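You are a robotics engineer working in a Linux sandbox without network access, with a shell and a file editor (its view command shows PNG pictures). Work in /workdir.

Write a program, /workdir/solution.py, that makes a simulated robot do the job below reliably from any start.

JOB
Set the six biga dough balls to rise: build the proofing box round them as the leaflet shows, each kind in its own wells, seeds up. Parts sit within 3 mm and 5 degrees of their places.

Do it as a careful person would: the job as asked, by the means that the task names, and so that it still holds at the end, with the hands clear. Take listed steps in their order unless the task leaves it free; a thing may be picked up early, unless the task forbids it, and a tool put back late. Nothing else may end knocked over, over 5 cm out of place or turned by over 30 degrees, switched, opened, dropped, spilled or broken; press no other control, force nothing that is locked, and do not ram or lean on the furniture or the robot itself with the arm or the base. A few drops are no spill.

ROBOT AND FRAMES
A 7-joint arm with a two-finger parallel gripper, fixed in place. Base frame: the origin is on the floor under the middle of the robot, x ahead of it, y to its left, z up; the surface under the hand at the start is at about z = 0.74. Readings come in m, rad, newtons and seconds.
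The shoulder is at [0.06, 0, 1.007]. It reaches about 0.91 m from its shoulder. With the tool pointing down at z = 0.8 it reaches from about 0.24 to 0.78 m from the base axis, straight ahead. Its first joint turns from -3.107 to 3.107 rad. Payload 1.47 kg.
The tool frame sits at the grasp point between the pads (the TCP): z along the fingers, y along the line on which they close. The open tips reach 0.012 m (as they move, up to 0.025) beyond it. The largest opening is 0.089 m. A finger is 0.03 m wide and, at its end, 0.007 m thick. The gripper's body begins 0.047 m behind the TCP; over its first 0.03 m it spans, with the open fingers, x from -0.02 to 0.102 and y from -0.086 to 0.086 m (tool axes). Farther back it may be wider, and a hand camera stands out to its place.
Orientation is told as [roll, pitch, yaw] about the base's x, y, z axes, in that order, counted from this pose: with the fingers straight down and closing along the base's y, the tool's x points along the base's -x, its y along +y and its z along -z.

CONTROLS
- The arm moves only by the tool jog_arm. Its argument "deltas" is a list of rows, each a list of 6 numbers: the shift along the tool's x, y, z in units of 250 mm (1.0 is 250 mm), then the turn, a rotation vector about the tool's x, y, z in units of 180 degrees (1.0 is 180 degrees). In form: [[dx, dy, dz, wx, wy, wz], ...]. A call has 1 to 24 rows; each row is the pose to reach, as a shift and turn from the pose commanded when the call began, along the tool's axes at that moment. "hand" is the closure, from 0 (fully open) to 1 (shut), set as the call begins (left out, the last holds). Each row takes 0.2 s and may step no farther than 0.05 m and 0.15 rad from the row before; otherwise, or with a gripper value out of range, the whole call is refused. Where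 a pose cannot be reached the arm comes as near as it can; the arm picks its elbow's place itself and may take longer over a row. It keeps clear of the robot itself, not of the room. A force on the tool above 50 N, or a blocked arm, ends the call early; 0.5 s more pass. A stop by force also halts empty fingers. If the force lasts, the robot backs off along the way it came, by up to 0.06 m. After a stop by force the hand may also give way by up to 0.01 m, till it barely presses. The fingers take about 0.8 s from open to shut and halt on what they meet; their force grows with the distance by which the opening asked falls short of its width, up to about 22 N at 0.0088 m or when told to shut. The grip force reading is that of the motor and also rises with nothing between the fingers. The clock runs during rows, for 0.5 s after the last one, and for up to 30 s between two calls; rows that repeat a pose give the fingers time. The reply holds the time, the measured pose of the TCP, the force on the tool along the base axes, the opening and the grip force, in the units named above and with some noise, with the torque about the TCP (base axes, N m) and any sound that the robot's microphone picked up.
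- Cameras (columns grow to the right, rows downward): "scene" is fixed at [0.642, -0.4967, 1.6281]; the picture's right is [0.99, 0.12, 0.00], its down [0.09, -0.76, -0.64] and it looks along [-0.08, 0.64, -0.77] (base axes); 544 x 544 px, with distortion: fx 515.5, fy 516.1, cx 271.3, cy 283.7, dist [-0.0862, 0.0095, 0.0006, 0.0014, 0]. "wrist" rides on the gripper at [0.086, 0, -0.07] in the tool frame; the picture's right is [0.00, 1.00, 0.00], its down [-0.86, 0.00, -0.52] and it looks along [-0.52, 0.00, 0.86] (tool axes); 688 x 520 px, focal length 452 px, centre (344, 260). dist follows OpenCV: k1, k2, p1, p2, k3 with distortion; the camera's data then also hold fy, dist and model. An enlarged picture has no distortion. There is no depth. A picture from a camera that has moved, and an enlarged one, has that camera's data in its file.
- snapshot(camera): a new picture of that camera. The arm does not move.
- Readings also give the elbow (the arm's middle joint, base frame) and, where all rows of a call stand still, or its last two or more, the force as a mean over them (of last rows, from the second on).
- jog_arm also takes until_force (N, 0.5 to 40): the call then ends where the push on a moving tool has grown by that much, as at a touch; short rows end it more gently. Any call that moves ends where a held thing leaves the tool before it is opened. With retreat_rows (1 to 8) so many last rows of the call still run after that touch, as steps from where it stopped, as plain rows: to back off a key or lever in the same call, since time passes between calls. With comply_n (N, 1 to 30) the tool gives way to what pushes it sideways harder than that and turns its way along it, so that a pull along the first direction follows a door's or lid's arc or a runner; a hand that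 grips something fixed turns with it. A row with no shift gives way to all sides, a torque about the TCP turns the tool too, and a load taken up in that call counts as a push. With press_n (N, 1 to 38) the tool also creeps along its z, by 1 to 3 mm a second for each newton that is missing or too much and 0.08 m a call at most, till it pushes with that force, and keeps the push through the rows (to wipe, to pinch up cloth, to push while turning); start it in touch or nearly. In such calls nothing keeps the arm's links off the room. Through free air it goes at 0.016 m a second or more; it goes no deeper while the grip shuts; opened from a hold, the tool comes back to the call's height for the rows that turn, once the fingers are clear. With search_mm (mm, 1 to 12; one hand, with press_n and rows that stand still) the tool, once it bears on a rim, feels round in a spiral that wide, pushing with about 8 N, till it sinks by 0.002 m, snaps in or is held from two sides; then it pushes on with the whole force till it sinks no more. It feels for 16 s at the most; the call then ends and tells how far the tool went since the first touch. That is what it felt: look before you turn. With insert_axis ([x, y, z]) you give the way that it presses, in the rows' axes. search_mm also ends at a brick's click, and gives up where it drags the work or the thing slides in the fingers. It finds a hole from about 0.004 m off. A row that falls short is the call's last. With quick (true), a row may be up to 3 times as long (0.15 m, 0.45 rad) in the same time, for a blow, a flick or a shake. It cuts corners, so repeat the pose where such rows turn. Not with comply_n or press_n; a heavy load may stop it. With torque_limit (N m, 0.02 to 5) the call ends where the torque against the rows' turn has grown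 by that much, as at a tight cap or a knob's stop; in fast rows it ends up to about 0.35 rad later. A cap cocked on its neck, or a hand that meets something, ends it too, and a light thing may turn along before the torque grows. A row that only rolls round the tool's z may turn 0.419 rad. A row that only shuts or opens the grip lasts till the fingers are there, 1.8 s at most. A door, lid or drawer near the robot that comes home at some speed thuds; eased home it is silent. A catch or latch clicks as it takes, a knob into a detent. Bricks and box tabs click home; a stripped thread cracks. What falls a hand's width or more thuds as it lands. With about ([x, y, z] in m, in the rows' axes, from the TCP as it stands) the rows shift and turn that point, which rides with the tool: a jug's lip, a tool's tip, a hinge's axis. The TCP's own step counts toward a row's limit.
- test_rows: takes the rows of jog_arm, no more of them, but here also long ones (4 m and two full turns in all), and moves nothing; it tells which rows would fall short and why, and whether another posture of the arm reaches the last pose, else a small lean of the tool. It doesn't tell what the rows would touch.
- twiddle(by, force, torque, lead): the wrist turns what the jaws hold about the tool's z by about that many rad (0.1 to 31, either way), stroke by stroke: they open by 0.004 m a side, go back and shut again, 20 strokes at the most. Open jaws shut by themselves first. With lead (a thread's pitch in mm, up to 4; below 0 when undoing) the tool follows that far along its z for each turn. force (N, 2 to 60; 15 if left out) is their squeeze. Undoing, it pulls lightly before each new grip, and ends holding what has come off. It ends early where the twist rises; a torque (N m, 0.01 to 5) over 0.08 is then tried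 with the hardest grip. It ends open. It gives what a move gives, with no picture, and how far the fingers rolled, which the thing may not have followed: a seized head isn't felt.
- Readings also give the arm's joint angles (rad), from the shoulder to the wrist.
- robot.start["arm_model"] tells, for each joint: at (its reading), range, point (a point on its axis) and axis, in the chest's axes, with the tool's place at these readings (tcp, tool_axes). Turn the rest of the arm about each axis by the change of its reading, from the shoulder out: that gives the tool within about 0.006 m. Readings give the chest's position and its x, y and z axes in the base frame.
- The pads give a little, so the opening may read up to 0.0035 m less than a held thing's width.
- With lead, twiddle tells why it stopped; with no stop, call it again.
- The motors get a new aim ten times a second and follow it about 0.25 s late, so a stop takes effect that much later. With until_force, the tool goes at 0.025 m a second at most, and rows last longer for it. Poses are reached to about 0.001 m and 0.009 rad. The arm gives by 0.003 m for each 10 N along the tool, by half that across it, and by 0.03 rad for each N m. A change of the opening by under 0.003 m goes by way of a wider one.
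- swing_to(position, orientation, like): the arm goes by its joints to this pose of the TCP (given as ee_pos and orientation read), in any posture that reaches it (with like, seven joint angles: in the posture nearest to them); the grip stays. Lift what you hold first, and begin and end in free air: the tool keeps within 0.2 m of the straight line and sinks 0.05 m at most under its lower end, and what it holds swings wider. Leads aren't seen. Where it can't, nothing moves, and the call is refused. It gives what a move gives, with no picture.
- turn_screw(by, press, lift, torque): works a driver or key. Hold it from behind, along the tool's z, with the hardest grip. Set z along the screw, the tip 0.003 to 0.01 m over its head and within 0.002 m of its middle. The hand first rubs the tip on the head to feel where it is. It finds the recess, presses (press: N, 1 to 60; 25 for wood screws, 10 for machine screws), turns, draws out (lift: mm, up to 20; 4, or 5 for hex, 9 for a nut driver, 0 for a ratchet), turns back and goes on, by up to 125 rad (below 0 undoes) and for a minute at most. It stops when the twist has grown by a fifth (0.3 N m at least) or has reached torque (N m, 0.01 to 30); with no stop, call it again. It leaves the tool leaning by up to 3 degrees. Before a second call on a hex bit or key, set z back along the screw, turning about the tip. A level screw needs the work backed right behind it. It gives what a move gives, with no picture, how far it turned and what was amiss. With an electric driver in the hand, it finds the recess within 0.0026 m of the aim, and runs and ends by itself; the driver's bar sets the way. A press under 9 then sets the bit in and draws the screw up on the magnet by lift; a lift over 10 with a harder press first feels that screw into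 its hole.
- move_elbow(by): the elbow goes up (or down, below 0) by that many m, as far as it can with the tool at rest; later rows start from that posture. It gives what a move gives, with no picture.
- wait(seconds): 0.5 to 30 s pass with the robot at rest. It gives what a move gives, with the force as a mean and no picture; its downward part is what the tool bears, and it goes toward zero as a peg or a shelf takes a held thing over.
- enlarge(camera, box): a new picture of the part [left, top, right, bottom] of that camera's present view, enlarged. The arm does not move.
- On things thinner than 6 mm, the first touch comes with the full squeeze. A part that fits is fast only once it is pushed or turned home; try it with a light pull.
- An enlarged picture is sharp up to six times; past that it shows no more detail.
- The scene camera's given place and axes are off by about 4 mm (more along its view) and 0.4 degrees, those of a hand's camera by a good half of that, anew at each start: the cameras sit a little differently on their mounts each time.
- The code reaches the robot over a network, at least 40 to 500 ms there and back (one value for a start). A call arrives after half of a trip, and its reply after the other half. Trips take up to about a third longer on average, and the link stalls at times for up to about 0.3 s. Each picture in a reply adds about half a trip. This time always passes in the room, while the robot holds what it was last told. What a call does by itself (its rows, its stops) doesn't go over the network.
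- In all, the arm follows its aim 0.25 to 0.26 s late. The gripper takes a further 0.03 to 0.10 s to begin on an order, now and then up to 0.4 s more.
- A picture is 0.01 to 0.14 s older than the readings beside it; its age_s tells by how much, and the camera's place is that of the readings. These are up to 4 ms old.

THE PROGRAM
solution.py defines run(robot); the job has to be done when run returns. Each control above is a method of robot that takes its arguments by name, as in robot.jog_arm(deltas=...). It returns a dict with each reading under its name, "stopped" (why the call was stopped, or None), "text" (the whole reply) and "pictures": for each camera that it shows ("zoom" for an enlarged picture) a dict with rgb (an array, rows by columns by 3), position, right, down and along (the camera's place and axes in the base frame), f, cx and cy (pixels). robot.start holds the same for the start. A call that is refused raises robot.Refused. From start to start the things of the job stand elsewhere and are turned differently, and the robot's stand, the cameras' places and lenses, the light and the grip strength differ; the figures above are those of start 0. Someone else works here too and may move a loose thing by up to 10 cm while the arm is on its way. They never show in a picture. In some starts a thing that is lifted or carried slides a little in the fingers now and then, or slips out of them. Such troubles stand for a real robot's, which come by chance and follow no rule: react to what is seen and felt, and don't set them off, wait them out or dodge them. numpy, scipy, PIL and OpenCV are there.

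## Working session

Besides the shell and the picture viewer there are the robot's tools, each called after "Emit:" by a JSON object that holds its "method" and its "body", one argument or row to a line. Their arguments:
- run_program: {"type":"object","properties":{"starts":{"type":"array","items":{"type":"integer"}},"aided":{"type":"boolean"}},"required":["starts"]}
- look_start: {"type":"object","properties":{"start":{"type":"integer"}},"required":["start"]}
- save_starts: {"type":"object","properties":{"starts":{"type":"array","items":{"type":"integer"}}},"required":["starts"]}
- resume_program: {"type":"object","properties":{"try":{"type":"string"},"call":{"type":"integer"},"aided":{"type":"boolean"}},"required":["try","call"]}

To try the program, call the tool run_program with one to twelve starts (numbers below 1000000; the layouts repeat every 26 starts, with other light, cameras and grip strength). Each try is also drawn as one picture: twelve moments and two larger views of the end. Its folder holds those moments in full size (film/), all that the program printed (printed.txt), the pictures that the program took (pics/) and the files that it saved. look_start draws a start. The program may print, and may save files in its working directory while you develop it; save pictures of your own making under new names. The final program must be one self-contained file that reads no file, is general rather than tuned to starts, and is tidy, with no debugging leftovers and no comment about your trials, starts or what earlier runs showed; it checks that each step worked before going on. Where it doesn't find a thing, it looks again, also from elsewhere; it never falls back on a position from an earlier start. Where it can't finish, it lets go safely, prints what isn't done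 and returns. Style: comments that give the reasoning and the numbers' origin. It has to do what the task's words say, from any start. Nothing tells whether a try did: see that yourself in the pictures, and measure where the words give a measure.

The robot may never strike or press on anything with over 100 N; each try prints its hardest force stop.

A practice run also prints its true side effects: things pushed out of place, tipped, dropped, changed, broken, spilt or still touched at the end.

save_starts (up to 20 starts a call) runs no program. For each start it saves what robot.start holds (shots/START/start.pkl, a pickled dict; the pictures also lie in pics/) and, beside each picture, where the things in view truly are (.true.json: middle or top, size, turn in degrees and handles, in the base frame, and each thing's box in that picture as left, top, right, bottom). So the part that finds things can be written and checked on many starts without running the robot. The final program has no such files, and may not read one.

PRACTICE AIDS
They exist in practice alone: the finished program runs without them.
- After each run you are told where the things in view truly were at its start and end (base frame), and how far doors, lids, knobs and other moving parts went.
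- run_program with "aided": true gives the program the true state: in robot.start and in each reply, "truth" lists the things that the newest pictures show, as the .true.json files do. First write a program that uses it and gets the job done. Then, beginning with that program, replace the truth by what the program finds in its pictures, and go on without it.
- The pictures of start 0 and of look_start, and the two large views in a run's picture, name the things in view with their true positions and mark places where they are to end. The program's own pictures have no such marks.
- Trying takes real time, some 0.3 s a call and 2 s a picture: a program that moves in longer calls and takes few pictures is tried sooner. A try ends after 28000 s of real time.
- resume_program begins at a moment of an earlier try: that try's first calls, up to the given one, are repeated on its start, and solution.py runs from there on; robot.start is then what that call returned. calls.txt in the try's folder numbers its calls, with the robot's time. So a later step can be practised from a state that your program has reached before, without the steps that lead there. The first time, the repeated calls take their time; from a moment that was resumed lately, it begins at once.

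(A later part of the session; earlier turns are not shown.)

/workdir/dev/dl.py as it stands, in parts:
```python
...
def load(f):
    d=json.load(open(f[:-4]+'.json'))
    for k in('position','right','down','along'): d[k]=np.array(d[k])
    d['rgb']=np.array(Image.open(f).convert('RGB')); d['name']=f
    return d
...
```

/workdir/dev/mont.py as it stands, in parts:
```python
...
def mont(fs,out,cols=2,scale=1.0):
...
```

```bash
cd /workdir && cat dev/src/30_shapes.py dev/src/40_parts.py dev/src/50_vision.py dev/build.py
```

```text
# --------------------------------------------------------------------------------------
# Shapes
# --------------------------------------------------------------------------------------

def along(a, b, spacing):
    """Evenly spaced points between a and b, half a space in from the ends."""
    count = max(int(round(np.linalg.norm(b - a) / spacing)), 1)
    return a + ((np.arange(count) + 0.5) / count)[:, None] * (b - a)


class Solid:
    """A convex body, with points along its edges from which its outline is chosen."""

    def __init__(self, corners):
        self.corners = np.asarray(corners, float)
        hull = ConvexHull(self.corners)
        self.faces = self.corners[hull.simplices]
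        self.planes = np.unique(hull.equations.round(7), axis=0)
        self.middle = self.corners.mean(0)
        self.radius = np.linalg.norm(self.corners - self.middle, axis=1).max()
        rows = []
        for face, neighbours in enumerate(hull.neighbors):
            for k, other in enumerate(neighbours):
                n1, n2 = hull.equations[[face, other], :3]
                if other > face and n1 @ n2 < 0.99999:
                    a, b = np.delete(self.faces[face], k, axis=0)
                    rows += [(p, unit(b - a), n1, n2) for p in along(a, b, 1.5 * MM)]
        self.edges = np.array(rows)

    def outline(self, eye):
        """Rows of (point, tangent, outward direction) on the outline seen from eye."""
        point, tangent, n1, n2 = self.edges.transpose(1, 0, 2)
        sight = eye - point
        rim = (np.sum(n1 * sight, 1) > 0) != (np.sum(n2 * sight, 1) > 0)
        return np.stack([point, tangent, n1 + n2], 1)[rim]

    def entry(self, eye, points):
        """Where the rays from eye to the points enter: 1 at the point, inf for a miss."""
        rays, result = points - eye, np.full(len(points), np.inf)
        near = np.linalg.norm(np.cross(unit(rays), self.middle - eye), axis=1) < self.radius
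        height = self.planes[:, :3] @ eye + self.planes[:, 3]
        rate = rays[near] @ self.planes[:, :3].T
        t = -height / np.where(np.abs(rate) < 1e-12, 1e-12, rate)
        enter = np.where(rate <= -1e-12, t, 0).max(1)
        leave = np.where(rate > -1e-12, t, np.inf).min(1)
        result[near] = np.where(enter < leave, enter, np.inf)
        return result

    def surface(self, spacing):
        """Points all over the surface."""
        points = []
        for a, b, c in self.faces:
            n = int(max(np.linalg.norm([b - a, c - a, c - b], axis=1)) / spacing) + 1
            i, j = np.triu_indices(n + 1)
            points.append(a + np.outer(i / n, b - a) + np.outer(1 - j / n, c - a))
        points = np.vstack(points)
        return points[np.unique((points / spacing).round(), axis=0, return_index=True)[1]]


def block(x, y, z):
    """A box from three (low, high) pairs in mm."""
    return Solid(np.array(list(itertools.product(x, y, z))) * MM)


def lathe(profile, sides=32):
    """A round body from (radius, height) pairs in mm."""
    angles = np.arange(sides) * 2 * np.pi / sides
    return Solid([(r * np.cos(a) * MM, r * np.sin(a) * MM, z * MM)
                  for r, z in profile for a in angles])


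def marked(corners, z, sign=1, closed=True):
    """Edge points of a level polygon (mm). With sign 1 the polygon's left side, its inside
    when it runs anticlockwise, is the brighter one."""
    corners = np.array([(x, y, z) for x, y in corners]) * MM
    ends = np.roll(corners, -1, 0) if closed else corners[1:]
    return np.array([(p, unit(b - a), sign * np.cross(unit(b - a), UP))
                     for a, b in zip(corners, ends) for p in along(a, b, 1.5 * MM)])


def rectangle(x, y):
    (x0, x1), (y0, y1) = sorted(x), sorted(y)
    return [(x0, y0), (x1, y0), (x1, y1), (x0, y1)]


def circle(radius, x=0.0, y=0.0, sides=48):
    angles = np.arange(sides) * 2 * np.pi / sides
    return np.c_[x + radius * np.cos(angles), y + radius * np.sin(angles)]


class Shape:
    """What a part looks like and how much room it takes.

    solids give its outline; marks are further edges on it; colour is the mix of R, G and B
    that is higher on the part than beside it (None: any change of colour is an edge)."""

    def __init__(self, solids, colour, marks=(), outlined=True):
        self.solids, self.outlined = solids, outlined
        self.colour = None if colour is None else np.array(colour, np.float32)
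        self.marks = np.vstack(marks) if len(marks) else np.zeros((0, 3, 3))
        self.corners = np.vstack([s.corners for s in solids])
        self.cloud = np.vstack([s.surface(3 * MM) for s in solids])

    def entry(self, eye, points):
        return np.min([s.entry(eye, points) for s in self.solids], axis=0)

    def edges(self, eye):
        """The edges that can be seen from eye (given in the part's own frame)."""
        rows = self.marks
        if self.outlined:
            outline = np.vstack([s.outline(eye) for s in self.solids])
            point, tangent, outward = outline.transpose(1, 0, 2)
            side = unit(np.cross(tangent, point - eye))
            side *= np.sign(np.sum(side * outward, 1))[:, None]
            # An outline counts only where the part does not go on beside it.
            alone = np.isinf(np.minimum(self.entry(eye, point + 0.3 * MM * side),
                                        self.entry(eye, point + 1.5 * MM * side)))
            rows = np.vstack([rows, np.stack([point, tangent, side], 1)[alone]])
        reach = np.linalg.norm(rows[:, 0] - eye, axis=1)
        return rows[(1 - self.entry(eye, rows[:, 0])) * reach < 1.0 * MM]


# Sizes in mm, measured on the parts with the hand's camera. Each part's origin is the
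# middle of its underside, with x along its length.
CORNERS = ((1, 1), (-1, 1), (-1, -1), (1, -1))
PLATE_TOP, POST_TOP = 18.0, 118.0


def mirrored(x, y):
    """A rectangle of the first quadrant, repeated in all four."""
    return [(sx * np.array(x), sy * np.array(y)) for sx, sy in CORNERS]


def make_base():
    """Plate and posts. Each post has two slots between thin lips."""
    tops = (mirrored((109.5, 123), (79.5, 93))
            + mirrored((102.5, 109.5), (79.5, 82.3)) + mirrored((102.5, 109.5), (88.7, 93))
            + mirrored((109.5, 112.3), (72.5, 79.5)) + mirrored((118.7, 123), (72.5, 79.5)))
    solids = [block((-123, 123), (-93, 93), (0, PLATE_TOP))]
    solids += [block(x, y, (PLATE_TOP, POST_TOP)) for x, y in tops]
    rim = [(102.5, 93), (102.5, 88.7), (109.5, 88.7), (109.5, 82.3), (102.5, 82.3),
           (102.5, 79.5), (109.5, 79.5), (109.5, 72.5), (112.3, 72.5), (112.3, 79.5),
           (118.7, 79.5), (118.7, 72.5), (123, 72.5), (123, 93)]
    marks = [marked(np.array(rim) * (sx, sy), POST_TOP, sx * sy) for sx, sy in CORNERS]
    marks.append(marked(rectangle((-123, 123), (-93, 93)), PLATE_TOP))
    return Shape(solids, (0.5, 0, 0.5), marks, outlined=False)


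BASE = make_base()

# --------------------------------------------------------------------------------------
# Pictures, and fitting shapes to them
# --------------------------------------------------------------------------------------

def hand_boxes(gap):
    """The hand as (low corner, high corner) boxes in the tool frame, in m."""
    g, tip = gap / 2 / MM, tip_depth(gap) / MM
    spread = 52 + 34 * gap / FULL_GAP
    boxes = []
    for s in (1, -1):
        boxes += [((-16, 16), (s * g, s * (g + 7.5)), (tip - 41, tip)),             # pad
                  ((-9, 9), (s * g, s * (g + 14.5)), (tip - 41, tip - 8.5)),        # its back
                  ((-14, 14), (s * g, s * (g + 19)), (tip - 56, tip - 40)),         # knuckle
                  ((-10, 10), (s * g, s * (g + 36)), (-60, tip - 52))]              # link
    boxes += [((-10, 10), (-spread, spread), (-95, tip - 59)),                      # outer links
              ((-28, 28), (-53, 53), (-100, -47)), ((-42, 42), (-55, 55), (-290, -100)),
              ((28, 112), (-15, 15), (-128, -66)),                                  # camera
              ((-56, -28), (-18, 18), (-124, -83))]                                 # rear box
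    return np.sort(np.array(boxes, float), axis=2).transpose(0, 2, 1) * MM


class Lens:
    """The correction from a camera's reported pose to its true one."""

    def __init__(self):
        self.fix = np.eye(4)


class View:
    """One picture, with the camera's pose and the hand's at that moment."""

    def __init__(self, reading, camera, lens):
        picture = reading["pictures"][camera]
        self.lens, self.tool, self.gap = lens, tool_pose(reading), reading["finger_gap"]
        self.rgb = cv2.GaussianBlur(picture["rgb"].astype(np.float32), (0, 0), 0.6)
        axes = np.column_stack([picture["right"], picture["down"], picture["along"]])
        self.reported = pose(picture["position"], Rotation.from_matrix(axes).as_matrix())
        self.focal = np.array([picture["f"], picture.get("fy", picture["f"])])
        self.centre = np.array([picture["cx"], picture["cy"]]) - 0.5
        self.size = np.array(self.rgb.shape[1::-1])
        self.free = np.ones(self.rgb.shape[:2], np.uint8)
        for low, high in hand_boxes(self.gap)[:8]:
            corners = list(itertools.product(*zip(low - 1.5 * MM, high + 1.5 * MM)))
            pixels, depth = self.project(apply(self.tool, corners))
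            if depth.min() > 0:
                cv2.fillConvexPoly(self.free, cv2.convexHull(pixels.astype(np.int32)), 0)

    @property
    def camera(self):
        return self.reported @ self.lens.fix

    @property
    def eye(self):
        return self.camera[:3, 3]

    def project(self, points):
        local = apply(inverse(self.camera), points)
        depth = local[..., 2]
        return self.centre + self.focal * local[..., :2] / np.maximum(depth, 1e-3)[..., None], depth

    def on_level(self, pixels, z):
        """The points at height z that the pixels show."""
        flat = (np.asarray(pixels, float) - self.centre) / self.focal
        rays = np.concatenate([flat, np.ones_like(flat[..., :1])], -1) @ self.camera[:3, :3].T
        return self.eye + rays * ((z - self.eye[2]) / rays[..., 2:])

    def shows(self, points, border=3):
        """Which points lie in the picture and not behind a finger."""
        pixels, depth = self.project(points)
        good = (depth > 0.02) & ((pixels > border) & (pixels < self.size - 1 - border)).all(-1)
        u, v = pixels[good].round().astype(int).T
        good[good] = self.free[v, u] > 0
        return good


def sample(image, pixels):
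    pixels = pixels.astype(np.float32)
    return cv2.remap(image, pixels[..., 0], pixels[..., 1], cv2.INTER_LINEAR,
                     borderMode=cv2.BORDER_REPLICATE)


def visible_edges(view, shape, where, hiding):
    """The shape's edge points that the view shows; hiding lists (shape, pose) in the way."""
    rows = shape.edges(apply(inverse(where), view.eye))
    rows = rows[view.shows(apply(where, rows[:, 0]))]
    rows = rows[::len(rows) // 700 + 1]
    for other, place in hiding:
        if len(rows):
            back = inverse(place)
            rows = rows[other.entry(apply(back, view.eye), apply(back @ where, rows[:, 0])) > 0.995]
    return rows


def find_edges(view, shape, where, rows, window):
    """Looks across each expected edge, within window pixels, for the steepest step.

    Returns the pixels found, the outward normals and the steps' strengths (0 for none)."""
    points = apply(where, rows[:, 0])
    pixels = view.project(points)[0]
    tangent, outward = (view.project(points + 1e-4 * rows[:, k] @ where[:3, :3].T)[0] - pixels
                        for k in (1, 2))
    tangent = unit(tangent)
    normal = tangent[:, ::-1] * (1, -1)
    normal *= np.where(np.sum(normal * outward, 1) < 0, -1, 1)[:, None]
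    offsets = np.arange(-window - 1, window + 1.01, 0.5)
    across = pixels[:, None] + offsets[:, None] * normal[:, None]
    profile = sum(sample(view.rgb, across + k * tangent[:, None]) for k in (-1.2, 0, 1.2)) / 3
    fall = profile[:, :-2] - profile[:, 2:]
    fall = np.linalg.norm(fall, axis=2) if shape.colour is None else fall @ shape.colour
    left, middle, right = fall[:, :-2], fall[:, 1:-1], fall[:, 2:]
    offsets = offsets[2:-2]
    peaks = np.where((middle >= left) & (middle > right), np.maximum(middle, 0), 0)
    best = np.argmax(peaks * np.exp(-0.7 * (offsets / window) ** 2), axis=1)
    index = np.arange(len(rows)), best
    bend = np.minimum(left[index] - 2 * middle[index] + right[index], -1e-6)
    found = offsets[best] + 0.5 * np.clip(0.5 * (left[index] - right[index]) / bend, -0.5, 0.5)
    return pixels + found[:, None] * normal, normal, peaks[index]


FLAT = np.array([1, 1, 0, 0, 0, 1.0])     # a thing on a level surface shifts and turns only
WEAKEST_EDGE = 2.5                        # grey levels per pixel; the grain stays below it


class Fit:
    """A pose fitted to pictures. support is the share of the expected edges that was found
    within a pixel or so of its place, count how many edge points were in view."""

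    def __init__(self, where, support, count):
        self.where, self.support, self.count = where, support, count


def fit(shape, where, views, slack, windows=(6, 4, 2.5, 2, 2), hiding=(), frame=None,
        lens_slack=None):
    """Moves a shape until its edges lie on those in the views.

    slack holds how far it may be from the first guess, as three shifts (m) and three turns
    (rad) along the axes of frame; a 0 holds that direction. With lens_slack the camera's
    mounting is fitted too."""
    frame = pose(where[:3, 3]) if frame is None else frame
    slack = np.r_[slack, np.zeros(6) if lens_slack is None else lens_slack]
    free, lens = slack > 0, views[0].lens
    first, first_fix, state = where, lens.fix, np.zeros(12)
    support = count = 0
    for number, window in enumerate(windows):
        if number % 2 == 0:
            edges = [visible_edges(view, shape, where, hiding) for view in views]
        matches = [(view, rows[:, 0]) + find_edges(view, shape, where, rows, window)
                   for view, rows in zip(views, edges) if len(rows)]
        if not matches:
            return Fit(first, 0.0, 0)
        strength = np.concatenate([m[4] for m in matches])
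        weight = (strength > WEAKEST_EDGE) * np.minimum(strength / (np.median(strength) + 1), 1)
        for cut in (window, window * 0.7, max(window * 0.5, 1.2)):
            errors, jacobians = [], []
            for view, local, pixels, normal, _ in matches:
                points = apply(where, local)
                seen = apply(inverse(view.camera), points)
                errors.append(np.sum(normal * (pixels - view.project(points)[0]), 1))
                pull = normal * view.focal / seen[:, 2:]
                pull = np.c_[pull, -np.sum(pull * seen[:, :2], 1) / seen[:, 2]]
                in_frame = pull @ view.camera[:3, :3].T @ frame[:3, :3]
                lever = apply(inverse(frame), points) - state[:3]
                jacobians.append(np.c_[in_frame, np.cross(lever, in_frame),
                                       -pull, -np.cross(seen, pull)])
            error, jacobian = np.concatenate(errors), np.vstack(jacobians)[:, free]
            # Neighbouring edge points share their errors, so each counts for little.
            w = 0.3 * weight * np.maximum(1 - (error / cut) ** 2, 0) ** 2
            prior = 1 / slack[free] ** 2
            state[free] += np.linalg.solve(jacobian.T @ (w[:, None] * jacobian) + np.diag(prior),
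                                           jacobian.T @ (w * error) - prior * state[free])
            where = frame @ pose(state[:3], turn(state[3:6])) @ inverse(frame) @ first
            lens.fix = first_fix @ pose(state[6:9], turn(state[9:]))
        support, count = np.mean((np.abs(error) < 1.2) & (weight > 0)), len(error)
    return Fit(where, support, count)


import glob,sys
def build(extra=(),out='/workdir/solution.py',skip=()):
    fs=[f for f in sorted(glob.glob('/workdir/dev/src/*.py')) if not any(s in f for s in skip)]
    open(out,'w').write(''.join(open(f).read() for f in fs+list(extra)).rstrip('\n')+'\n')
if __name__=='__main__':
    build(sys.argv[1:]); build((),'/workdir/dev/S.py')
```

```bash
cd /workdir && cat dev/x_collect.py dev/dl.py dev/mont.py; nproc; free -g
```

```text
CAMERA_AT = np.array([0.086, 0, -0.07])
CAMERA_LEAN = 31.1 * DEG

def looking_at(target, reach, yaw, slant=0.0):
    axes = tool_axes(yaw, CAMERA_LEAN - slant)
    sight = axes @ np.array([-np.sin(CAMERA_LEAN), 0, np.cos(CAMERA_LEAN)])
    return pose(np.asarray(target) - reach * sight - axes @ CAMERA_AT, axes)

def table_arc(reading, radius):
    view = View(reading, "scene", Lens())
    r, g, b = view.rgb.transpose(2, 0, 1) + 1
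    green = ((g > 1.1 * r) & (g > 1.1 * b)).astype(np.uint8)
    green = cv2.morphologyEx(green, cv2.MORPH_OPEN, np.ones((7, 7), np.uint8))
    points = view.on_level(np.argwhere(green)[:, ::-1], TABLE)[:, :2]
    points = points[np.hypot(*points.T) < 1.3]
    hull = ConvexHull(points).equations
    angles = np.arange(-150, 150) * DEG
    arc = radius * np.c_[np.cos(angles), np.sin(angles)]
    inside = (arc @ hull[:, :2].T + hull[:, 2]).max(1) < 0
    return angles[inside].min(), angles[inside].max()

import pickle
def run(robot):
    arm = Arm(robot); L = Lens(); out=[]; truth={}
    def note(r):
        for t in r.get('truth',[]): truth[(t['name'],tuple(t['centre']))]=t
    def snap(tag):
        r={**arm.reading,**robot.snapshot(camera='wrist')}; note(r); out.append((tag,r)); return r
    note(robot.start)
    a0,a1=table_arc(robot.start,0.62)
    print(a0/DEG,a1/DEG)
    a0+=0.3;a1-=0.3
    n=int(np.ceil((a1-a0)/0.6))+1
    for a in np.linspace(a0,a1,n):
        T=looking_at([0.62*np.cos(a),0.62*np.sin(a),TABLE],0.56,a+np.pi)
        arm.swing(T); arm.move(T)
        r=snap('survey')
        v=View(r,'wrist',L)
    b=[t for t in truth.values() if t['name']=='proofing box base'][0]
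    c=np.array(b['centre']); az=np.arctan2(c[1],c[0])
    for yaw,sl in ((az+np.pi-2.2,15),(az+np.pi-1.0,35),(az+np.pi,0),(az+np.pi+1.0,35),(az+np.pi+2.2,15)):
        T=looking_at([c[0],c[1],.79],0.33,yaw,sl*DEG)
        if arm.posture(T) is None: print('no posture',yaw); continue
        arm.swing(T); arm.move(T); snap('base')
    th=[t for t in truth.values() if 'thermo' in t['name']]
    if th:
        c=np.array(th[0]['centre']); az=np.arctan2(c[1],c[0])
        for yaw,sl in ((az+np.pi,-10),(az+0.9,35),(az-0.9,35)):
            T=looking_at(c,0.33,yaw,sl*DEG)
            if arm.posture(T) is None: print('no posture',yaw); continue
            arm.swing(T); arm.move(T); snap('thermo')
            r=robot.enlarge(camera='wrist',box=[258,195,430,325]); note(r); out.append(('thermozoom',{**arm.reading,**r}))
    for t in truth.values():
        if not any(k in t['name'] for k in('ball','pane','rail','tile','roll pan','proofing box base','lid')): print(t)
    pickle.dump((robot.start,out,list(truth.values())),open('data.pkl','wb'))
import numpy as np, json, cv2, glob, pickle
from PIL import Image, ImageDraw
from scipy.spatial.transform import Rotation as Rot
def load(f):
    d=json.load(open(f[:-4]+'.json'))
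    for k in('position','right','down','along'): d[k]=np.array(d[k])
    d['rgb']=np.array(Image.open(f).convert('RGB')); d['name']=f
    return d
def Rz(a): return Rot.from_euler('z',a).as_matrix()
def proj(p,P):
    d=np.asarray(P)-p['position']; z=d@p['along']
    return np.stack([p['cx']+p['f']*(d@p['right'])/z,p['cy']+p['f']*(d@p['down'])/z],-1)
def rect(p,o,ex,ey,xr,yr,res,grid=10):
    xs=np.arange(xr[0],xr[1],res);ys=np.arange(yr[1],yr[0],-res)
    X,Y=np.meshgrid(xs,ys); P=np.array(o)+X[...,None]*1e-3*np.array(ex)+Y[...,None]*1e-3*np.array(ey)
    uv=(proj(p,P)-0.5).astype(np.float32)
    im=Image.fromarray(cv2.remap(p['rgb'],uv[...,0],uv[...,1],cv2.INTER_CUBIC)); d=ImageDraw.Draw(im,'RGBA')
    for x in range(int(np.ceil(xr[0]/grid))*grid,int(xr[1]),grid):
        u=(x-xr[0])/res; d.line([u,0,u,im.height],fill=(255,0,0,70)); d.text((u+1,0),str(x),fill='yellow')
    for y in range(int(np.ceil(yr[0]/grid))*grid,int(yr[1]),grid):
        v=(yr[1]-y)/res; d.line([0,v,im.width,v],fill=(255,0,0,70)); d.text((0,v),str(y),fill='yellow')
    return np.array(im)
import S
from mont import mont
MOUNT=None
def view(f,lens,gap=0.0888):
    p=load(f) if isinstance(f,str) else f
    C=S.pose(p['position'],Rot.from_matrix(np.c_[p['right'],p['down'],p['along']]).as_matrix())
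    M=S.pose([0.0853,-0.0002,-0.0707],Rot.from_matrix(np.c_[[-0.0016,1,-0.0005],[-0.8562,-0.0016,-0.5166],[-0.5166,-0.0005,0.8562]]).as_matrix())
    T=C@S.inverse(M)
    r={'pictures':{'w':p},'ee_pos':T[:3,3],'orientation':Rot.from_matrix(T[:3,:3]@S.FINGERS_DOWN).as_euler('xyz'),'finger_gap':gap}
    v=S.View(r,'w',lens); v.raw=p['rgb']; v.name=p.get('name'); return v
def draw(v,items,scale=1,crop=None,hiding=()):
    im=np.clip(getattr(v,'raw',v.rgb),0,255).astype(np.uint8).copy()
    im[v.free==0]=im[v.free==0]//2+np.array([0,0,60],np.uint8)
    im=cv2.resize(im,None,fx=scale,fy=scale,interpolation=cv2.INTER_CUBIC)
    allp=[]
    for sh,w in items:
        rows=S.visible_edges(v,sh,w,hiding)
        if not len(rows): continue
        px=(v.project(S.apply(w,rows[:,0]))[0]+0.5)*scale-0.5; allp.append(px)
        for u,vv in px: im[int(round(vv)),int(round(u))]=(255,0,255)
    if crop and allp:
        a=np.vstack(allp); lo=np.maximum(a.min(0)-crop,0).astype(int); hi=(a.max(0)+crop).astype(int); im=im[lo[1]:hi[1],lo[0]:hi[0]]
    return im
def vrect(v,W,xr,yr,res,grid=10,axes=(0,1)):
    C=v.camera; p={'position':C[:3,3],'right':C[:3,0],'down':C[:3,1],'along':C[:3,2],'f':v.focal[0],'cx':v.centre[0]+.5,'cy':v.centre[1]+.5,'rgb':v.raw}
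    return rect(p,W[:3,3],W[:3,axes[0]],W[:3,axes[1]],xr,yr,res,grid)
import sys
from PIL import Image, ImageDraw
def mont(fs,out,cols=2,scale=1.0):
    ims=[Image.open(f).convert('RGB') if isinstance(f,str) else Image.fromarray(f) for f in fs]
    ims=[i.resize((int(i.width*scale),int(i.height*scale)),Image.LANCZOS) for i in ims]
    w=max(i.width for i in ims);h=max(i.height for i in ims)
    W=Image.new('RGB',(w*min(cols,len(ims)),h*((len(ims)+cols-1)//cols)))
    for k,i in enumerate(ims):
        if isinstance(fs[k],str): ImageDraw.Draw(i).text((3,3),fs[k].split('/')[-1],fill='red')
        W.paste(i,((k%cols)*w,(k//cols)*h))
    W.save(out)
if __name__=='__main__':
    mont(sys.argv[3:],'v/a.png',int(sys.argv[1]),float(sys.argv[2]))
2
               total        used        free      shared  buff/cache   available
Mem:               3           0           3           0           0           3
Swap:              0           0           0
```

View /workdir/start0/pics/000_scene.png

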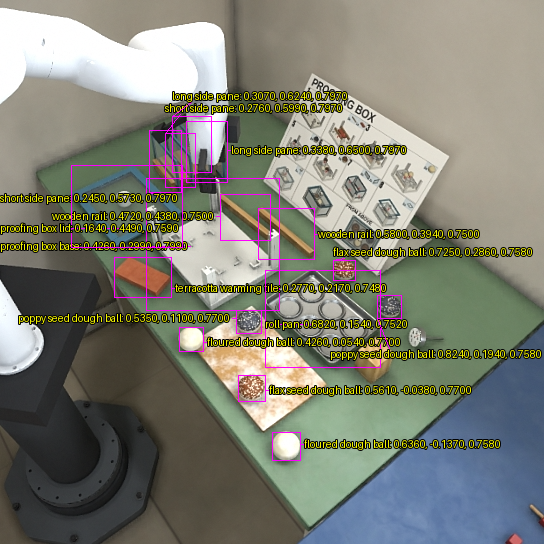

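```bash
cd /workdir && ls runs/004_start0/pics runs/005_start0/pics | tr '\n' ' '; ls v; cat dev/t4.py; cat dev/x_close.py; cat shots/0/pics/*scene*.true.json 2>/dev/null | head -c 1500; ls shots/0 shots/0/pics
```

```text
runs/004_start0/pics: 000_scene.json 000_scene.png 000_wrist.json 000_wrist.png 003_wrist.json 003_wrist.png 006_wrist.json 006_wrist.png 008_wrist.json 008_wrist.png 013_wrist.json 013_wrist.png  runs/005_start0/pics: 000_scene.json 000_scene.png 000_wrist.json 000_wrist.png 003_wrist.json 003_wrist.png 004_zoom.json 004_zoom.png 005_zoom.json 005_zoom.png 006_zoom.json 006_zoom.png 010_wrist.json 010_wrist.png 011_zoom.json 011_zoom.png 013_zoom.json 013_zoom.png 014_zoom.json 014_zoom.png 018_wrist.json 018_wrist.png 021_wrist.json 021_wrist.png 028_wrist.json 028_wrist.png 034_wrist.json 034_wrist.png 035_zoom.json 035_zoom.png 041_wrist.json 041_wrist.png 042_zoom.json 042_zoom.png 048_wrist.json 048_wrist.png 049_zoom.json 049_zoom.png 053_wrist.json 053_wrist.png 054_zoom.json 054_zoom.png 058_wrist.json 058_wrist.png 059_zoom.json 059_zoom.png 065_wrist.json 065_wrist.png 066_zoom.json 066_zoom.png 070_wrist.json 070_wrist.png 076_wrist.json 076_wrist.png 077_zoom.json 077_zoom.png 083_wrist.json 083_wrist.png 089_wrist.json 089_wrist.png 090_zoom.json 090_zoom.png 096_wrist.json 096_wrist.png 097_zoom.json 097_zoom.png 103_wrist.json 103_wrist.png 104_zoom.json 104_zoom.png 110_wrist.json 110_wrist.png 111_zoom.json 111_zoom.png 112_zoom.json 112_zoom.png 113_zoom.json 113_zoom.png 114_zoom.json 114_zoom.png a.png
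b.png
m0.png
m1.png
m2.png
from dl import *; from S import *
st,out,tr=pickle.load(open('runs/009_start22/data.pkl','rb'))
b=[t for t in tr if t['name']=='proofing box base'][0]
L=Lens()
def VV(tag):
    o=[]
    for t,d in out:
        if t==tag:
            c='zoom' if 'zoom' in tag else 'wrist'
            v=View(d,c,L); v.raw=d['pictures'][c]['rgb']; o.append(v)
    return o
g=fit(BASE,level(*b['centre'][:2],.74,b['yaw']*DEG),VV('base'),[.01,.01,.01,0,0,.05],windows=(10,8,6,4,3,2,2,2),lens_slack=[.003]*3+[.006]*3)
dummy=[block((0,1),(0,1),(-50,-49))]
def zfit(marks,W,vs,col=(.33,.33,.33),win=(6,4,3,2,2)):
    sh=Shape(dummy,col,marks,outlined=False)
    f=fit(sh,W,vs,[.003,.003,.01,0,0,.02],windows=win,frame=W); return ((inverse(W)@f.where)[:3,3]*1e3).round(2),round(f.support,2),f.where
ims=[]
v=VV('ballzoom')[0]; c=np.array([0.398,-0.493,.74]); d=v.eye-c
ims.append(vrect(v,level(*c,np.arctan2(d[1],d[0])+np.pi/2),(-30,30),(-10,50),0.12,5,(0,2)))
print('ball elev',np.degrees(np.arctan2(d[2]-.018,np.hypot(*d[:2]))))
D=level(0.382,0.286,.74,-91*DEG); v=VV('lidzoom')[0]; print('eye in lid',apply(inverse(D),v.eye))
ims.append(vrect(v,D@level(0,-.093,0),(-60,0),(-10,50),0.12,5,(0,2)))
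ims.append(vrect(v,level(*D[:3,3],yaw_of(D)-0.34),(-30,30),(-10,50),0.12,5,(0,2)))
mont(ims,'v/a.png',3)
P=level(0.546,-0.303,.74,-89*DEG); vs=VV('pan')+VV('survey')[:1]
wells=[(x,y) for x in(-65,0,65) for y in(-33.5,33.5)]
for r,z,s in[(22,3,1),(27.5,9,-1),(29.7,3,-1)]:
    print(r,z,zfit([marked(circle(r,x,y),z,s) for x,y in wells],P,vs,win=(4,3,2,2))[:2])
L0=Lens(); L0.fix,W=pickle.load(open('dev/cal0.pkl','rb'))
V=lambda n:view('runs/005_start0/pics/%s.png'%n,L0)
vs=[V(n+'_wrist') for n in('065','070','083','089')]; P=level(.6825,.154,.74,-42*DEG)
for r,z,s in[(22,3,1),(27.5,9,-1),(28.5,9,1),(29.7,3,-1)]:
    print(r,z,zfit([marked(circle(r,x,y),z,s) for x,y in wells],P,vs,win=(3,3,2,2))[:2])
print('rim',zfit([marked(rectangle((-102,102),(-72,72)),24)],P,vs)[:2])
vs=[V(n+'_wrist') for n in('028','034','041')]; D=level(.1645,.449,.74,-44*DEG)
print('lid outer',zfit([marked(rectangle((-123,123),(-93,93)),12)],D,vs,col=(-1,0,1))[:2])
print('lid inner',zfit([marked(rectangle((-103,103),(-73,73)),12,-1)],D,vs,col=(-1,0,1))[:2])
print('knob',zfit([marked(circle(17.2),37)],D,vs)[:2])
CAMERA_AT = np.array([0.086, 0, -0.07])
CAMERA_LEAN = 31.1 * DEG

def looking_at(target, reach, yaw, slant=0.0):
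    axes = tool_axes(yaw, CAMERA_LEAN - slant)
    sight = axes @ np.array([-np.sin(CAMERA_LEAN), 0, np.cos(CAMERA_LEAN)])
    return pose(np.asarray(target) - reach * sight - axes @ CAMERA_AT, axes)

def table_arc(reading, radius):
    view = View(reading, "scene", Lens())
    r, g, b = view.rgb.transpose(2, 0, 1) + 1
    green = ((g > 1.1 * r) & (g > 1.1 * b)).astype(np.uint8)
    green = cv2.morphologyEx(green, cv2.MORPH_OPEN, np.ones((7, 7), np.uint8))
    points = view.on_level(np.argwhere(green)[:, ::-1], TABLE)[:, :2]
    points = points[np.hypot(*points.T) < 1.3]
    hull = ConvexHull(points).equations
    angles = np.arange(-150, 150) * DEG
    arc = radius * np.c_[np.cos(angles), np.sin(angles)]
    inside = (arc @ hull[:, :2].T + hull[:, 2]).max(1) < 0
    return angles[inside].min(), angles[inside].max()

import pickle
def run(robot):
    arm = Arm(robot); L = Lens(); out=[]; truth={}
    def note(r):
        for t in r.get('truth',[]): truth[(t['name'],tuple(t['centre']))]=t
    def snap(tag):
        r={**arm.reading,**robot.snapshot(camera='wrist')}; note(r); out.append((tag,r)); return r
    note(robot.start)
    a0,a1=table_arc(robot.start,0.62)
    print(a0/DEG,a1/DEG)
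    a0+=0.3;a1-=0.3
    n=int(np.ceil((a1-a0)/0.6))+1
    for a in np.linspace(a0,a1,n):
        T=looking_at([0.62*np.cos(a),0.62*np.sin(a),TABLE],0.56,a+np.pi)
        arm.swing(T); arm.move(T)
        r=snap('survey')
        v=View(r,'wrist',L)
    b=[t for t in truth.values() if t['name']=='proofing box base'][0]
    c=np.array(b['centre']); az=np.arctan2(c[1],c[0])
    for yaw,sl in ((az+np.pi-2.2,15),(az+np.pi-1.0,35),(az+np.pi,0),(az+np.pi+1.0,35),(az+np.pi+2.2,15)):
        T=looking_at([c[0],c[1],.79],0.33,yaw,sl*DEG)
        if arm.posture(T) is None: print('no posture',yaw); continue
        arm.swing(T); arm.move(T); snap('base')
    def shots(tag,c,views,w=86):
        az=np.arctan2(c[1],c[0])
        for yaw,sl,d in views:
            T=looking_at(c,d,az+yaw,sl*DEG)
            if arm.posture(T) is None: print('no posture',tag,yaw); continue
            arm.swing(at_height(T,max(T[2,3],1.0))) if arm.posture(at_height(T,max(T[2,3],1.0))) is not None else arm.swing(T)
            arm.move(T); snap(tag)
            r=robot.enlarge(camera='wrist',box=[344-w,260-int(w*.756),344+w,260+int(w*.756)]); out.append((tag+'zoom',{**arm.reading,**r}))
            if T[2,3]<1.0: arm.jog(arm.line(at_height(T,1.0)))
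    T=arm.aim
    for k in range(10):
        arm.move(shifted(T,np.array([0.0004,0.0003,-0.0003])*k)); snap('step')
    c={0.474:[0.785,-0.325,0.755],0.386:[0.832,0.124,0.783]}[b['centre'][0]]
    shots('thermo',c,[(np.pi,-15,.3),(np.pi,-35,.3),(0.4,55,.33),(-0.4,55,.33),(-1.2,35,.3),(1.2,35,.3)])
    if b['centre'][0]==0.474:
        shots('ball',[0.398,-0.493,0.758],[(1.3,72,.30),(np.pi,0,.25)],60)
        shots('tilted',[0.35,-0.191,0.764],[(-1.8,55,.28),(np.pi,0,.25)],70)
        shots('lid',[0.382,0.286,0.75],[(-1.0,70,.33)],130)
        shots('pan',[0.546,-0.303,0.75],[(1.2,65,.33),(-1.3,50,.3)],130)
    for t in truth.values():
        if not any(k in t['name'] for k in('ball','pane','rail','tile','roll pan','proofing box base','lid')): print(t)
    pickle.dump((robot.start,out,list(truth.values())),open('data.pkl','wb'))
{"time_s": 0.0, "things": [{"name": "proofing box base", "centre": [0.426, 0.299, 0.799], "size": [0.246, 0.186, 0.118], "yaw": -45.0, "tilt": 0, "foot_top_z": [0.74, 0.858], "box": [146, 178, 279, 310]}, {"name": "terracotta warming tile", "centre": [0.277, 0.217, 0.748], "size": [0.12, 0.054, 0.017], "yaw": 157.0, "tilt": 0, "foot_top_z": [0.74, 0.757], "box": [114, 257, 171, 297]}, {"name": "roll pan", "centre": [0.682, 0.154, 0.752], "size": [0.204, 0.144, 0.024], "yaw": -42.0, "tilt": 0, "foot_top_z": [0.74, 0.764], "box": [265, 270, 380, 367]}, {"name": "wooden rail", "centre": [0.472, 0.438, 0.75], "size": [0.192, 0.014, 0.02], "yaw": 139.0, "tilt": 0, "foot_top_z": [0.74, 0.76], "box": [220, 194, 270, 240]}, {"name": "wooden rail", "centre": [0.58, 0.394, 0.75], "size": [0.192, 0.014, 0.02], "yaw": -44.0, "tilt": 0, "foot_top_z": [0.74, 0.76], "box": [258, 208, 314, 259]}, {"name": "floured dough ball", "centre": [0.426, 0.054, 0.77], "size":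 [0.048, 0.048, 0.036], "yaw": -169.0, "tilt": 0, "foot_top_z": [0.752, 0.788], "box": [179, 327, 203, 351]}, {"name": "floured dough ball", "centre": [0.636, -0.137, 0.758], "size": [0.048, 0.048, 0.036], "yaw": 97.0, "tilt": 0, "foot_top_z": [0.74, 0.776], "box": [272, 432, 300, 460]}, {"name": "poppy seed dough ball", "centre": [0.824, 0.194, 0.758], "size": [0.048, 0.048, 0.036], "yaw": 147.0, "tilt": 0, "foot_top_z": [0.74, 0.776], "box": [377, 295, 401, 318]}, {"name": "poppy seed dough ball", "centre": [0.535, 0.11, 0.77], shots/0:
pics
start.pkl

shots/0/pics:
000_scene.json
000_scene.png
000_scene.true.json
000_wrist.json
000_wrist.png
000_wrist.true.json
```

```bash
cd /workdir && P=runs/005_start0/pics; python3 dev/mont.py 3 0.75 $P/003_wrist.png $P/004_zoom.png $P/005_zoom.png $P/006_zoom.png $P/010_wrist.png $P/011_zoom.png
```

```text
(no output)
```

View /workdir/v/a.png

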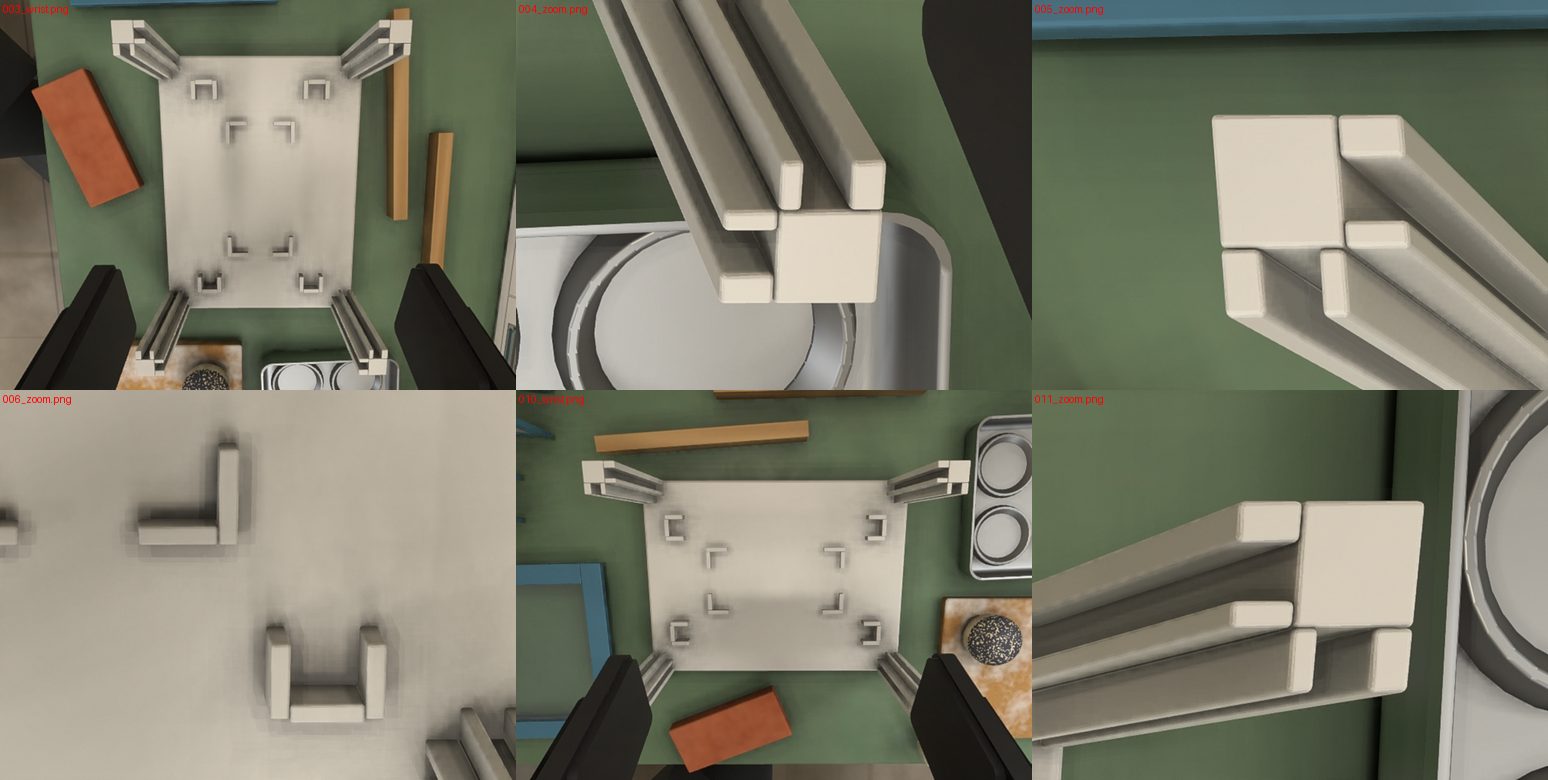

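```bash
cd /workdir && P=runs/005_start0/pics; python3 dev/mont.py 3 0.75 $P/018_wrist.png $P/021_wrist.png $P/028_wrist.png $P/041_wrist.png $P/048_wrist.png $P/053_wrist.png $P/058_wrist.png $P/065_wrist.png $P/076_wrist.png; cp v/a.png v/b.png;  python3 dev/mont.py 3 0.75 $P/089_wrist.png $P/096_wrist.png $P/097_zoom.png $P/103_wrist.png $P/110_wrist.png $P/111_zoom.png $P/112_zoom.png $P/113_zoom.png $P/114_zoom.png
```

```text
(no output)
```

View /workdir/v/b.png

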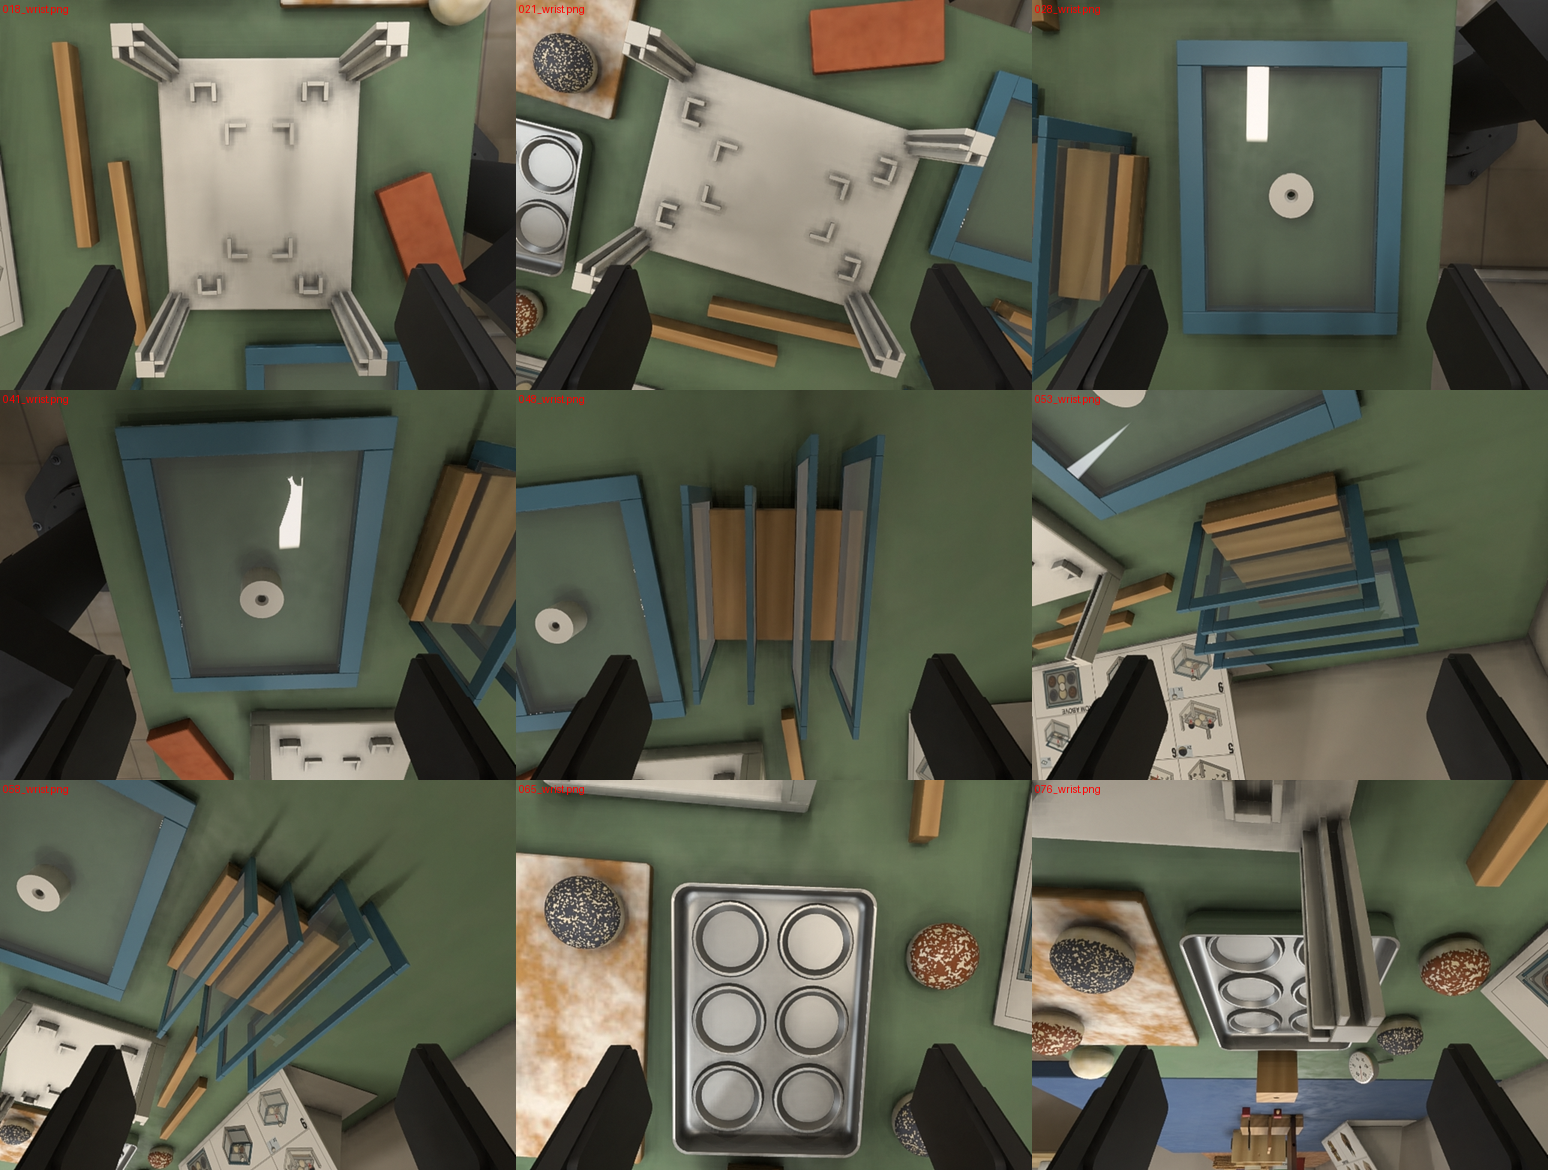

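View /workdir/v/a.png

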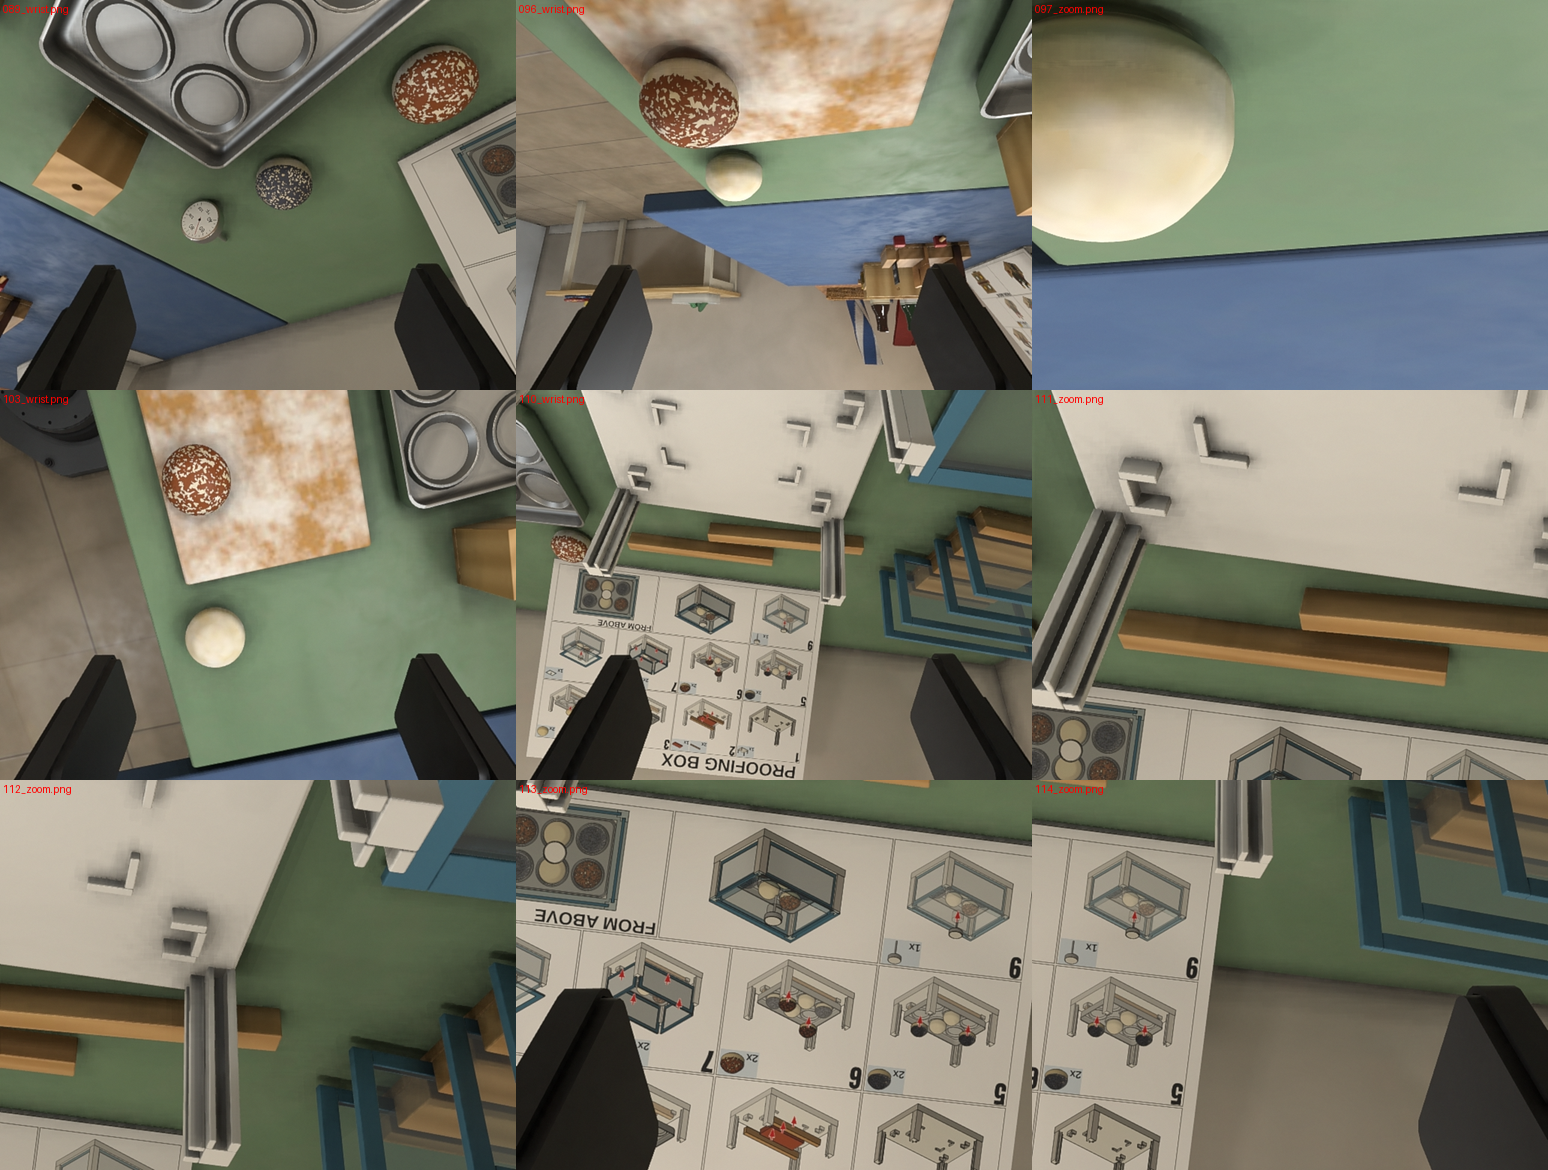

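```bash
cd /workdir && cat > dev/t5.py <<'E'
from dl import *; from S import *
ims=[]
for s in (22,11):
    st,out,tr=pickle.load(open(f'runs/009_start{s}/data.pkl','rb'))
    print([t for t,_ in out if 'step' not in t])
    for t in tr:
        if any(k in t['name'] for k in('thermo','leaf','board','rack','pane')): print({k:v for k,v in t.items() if k!='box'})
    ims+=[d['pictures']['zoom']['rgb'] for t,d in out if t in('thermozoom','panzoom','lidzoom')]
mont(ims,'v/a.png',4,0.56)
E
python3 dev/t5.py
```

```text
['survey', 'survey', 'survey', 'survey', 'base', 'base', 'base', 'base', 'base', 'thermo', 'thermozoom', 'thermo', 'thermozoom', 'ball', 'ballzoom', 'tilted', 'tiltedzoom', 'lid', 'lidzoom', 'pan', 'panzoom', 'pan', 'panzoom']
{'name': 'short side pane', 'centre': [0.513, 0.223, 0.797], 'size': [0.157, 0.005, 0.098], 'yaw': -87.0, 'tilt': 1, 'foot_top_z': [0.748, 0.846]}
{'name': 'short side pane', 'centre': [0.553, 0.225, 0.797], 'size': [0.157, 0.005, 0.098], 'yaw': -87.0, 'tilt': 1, 'foot_top_z': [0.748, 0.846]}
{'name': 'long side pane', 'centre': [0.593, 0.227, 0.797], 'size': [0.217, 0.005, 0.098], 'yaw': -87.0, 'tilt': 1, 'foot_top_z': [0.748, 0.846]}
{'name': 'long side pane', 'centre': [0.633, 0.229, 0.797], 'size': [0.217, 0.005, 0.098], 'yaw': -87.0, 'tilt': 1, 'foot_top_z': [0.748, 0.846]}
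{'name': 'dial thermometer', 'centre': [0.785, -0.325, 0.753], 'size': [0.042, 0.042, 0.072], 'yaw': -117.0, 'tilt': 72, 'foot_top_z': [0.717, 0.788]}
{'name': 'leaflet', 'centre': [0.805, -0.001, 0.873], 'size': [0.42, 0.193, 0.265], 'yaw': -90.0, 'tilt': 0, 'foot_top_z': [0.74, 1.005]}
{'name': 'thermometer block', 'centre': [0.538, -0.475, 0.772], 'size': [0.048, 0.048, 0.065], 'yaw': -90.0, 'tilt': 0, 'foot_top_z': [0.74, 0.805]}
{'name': 'floured board', 'centre': [0.357, -0.326, 0.746], 'size': [0.24, 0.155, 0.012], 'yaw': -93.0, 'tilt': 0, 'foot_top_z': [0.74, 0.752]}
['survey', 'survey', 'survey', 'survey', 'base', 'base', 'base', 'base', 'base', 'thermo', 'thermozoom', 'thermo', 'thermozoom']
{'name': 'short side pane', 'centre': [0.238, 0.608, 0.797], 'size': [0.157, 0.005, 0.098], 'yaw': -29.0, 'tilt': 1, 'foot_top_z': [0.748, 0.846]}
{'name': 'short side pane', 'centre': [0.258, 0.643, 0.797], 'size': [0.157, 0.005, 0.098], 'yaw': -29.0, 'tilt': 1, 'foot_top_z': [0.748, 0.846]}
{'name': 'long side pane', 'centre': [0.277, 0.678, 0.797], 'size': [0.217, 0.005, 0.098], 'yaw': -29.0, 'tilt': 1, 'foot_top_z': [0.748, 0.846]}
{'name': 'long side pane', 'centre': [0.297, 0.713, 0.797], 'size': [0.217, 0.005, 0.098], 'yaw': -29.0, 'tilt': 1, 'foot_top_z': [0.748, 0.846]}
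```

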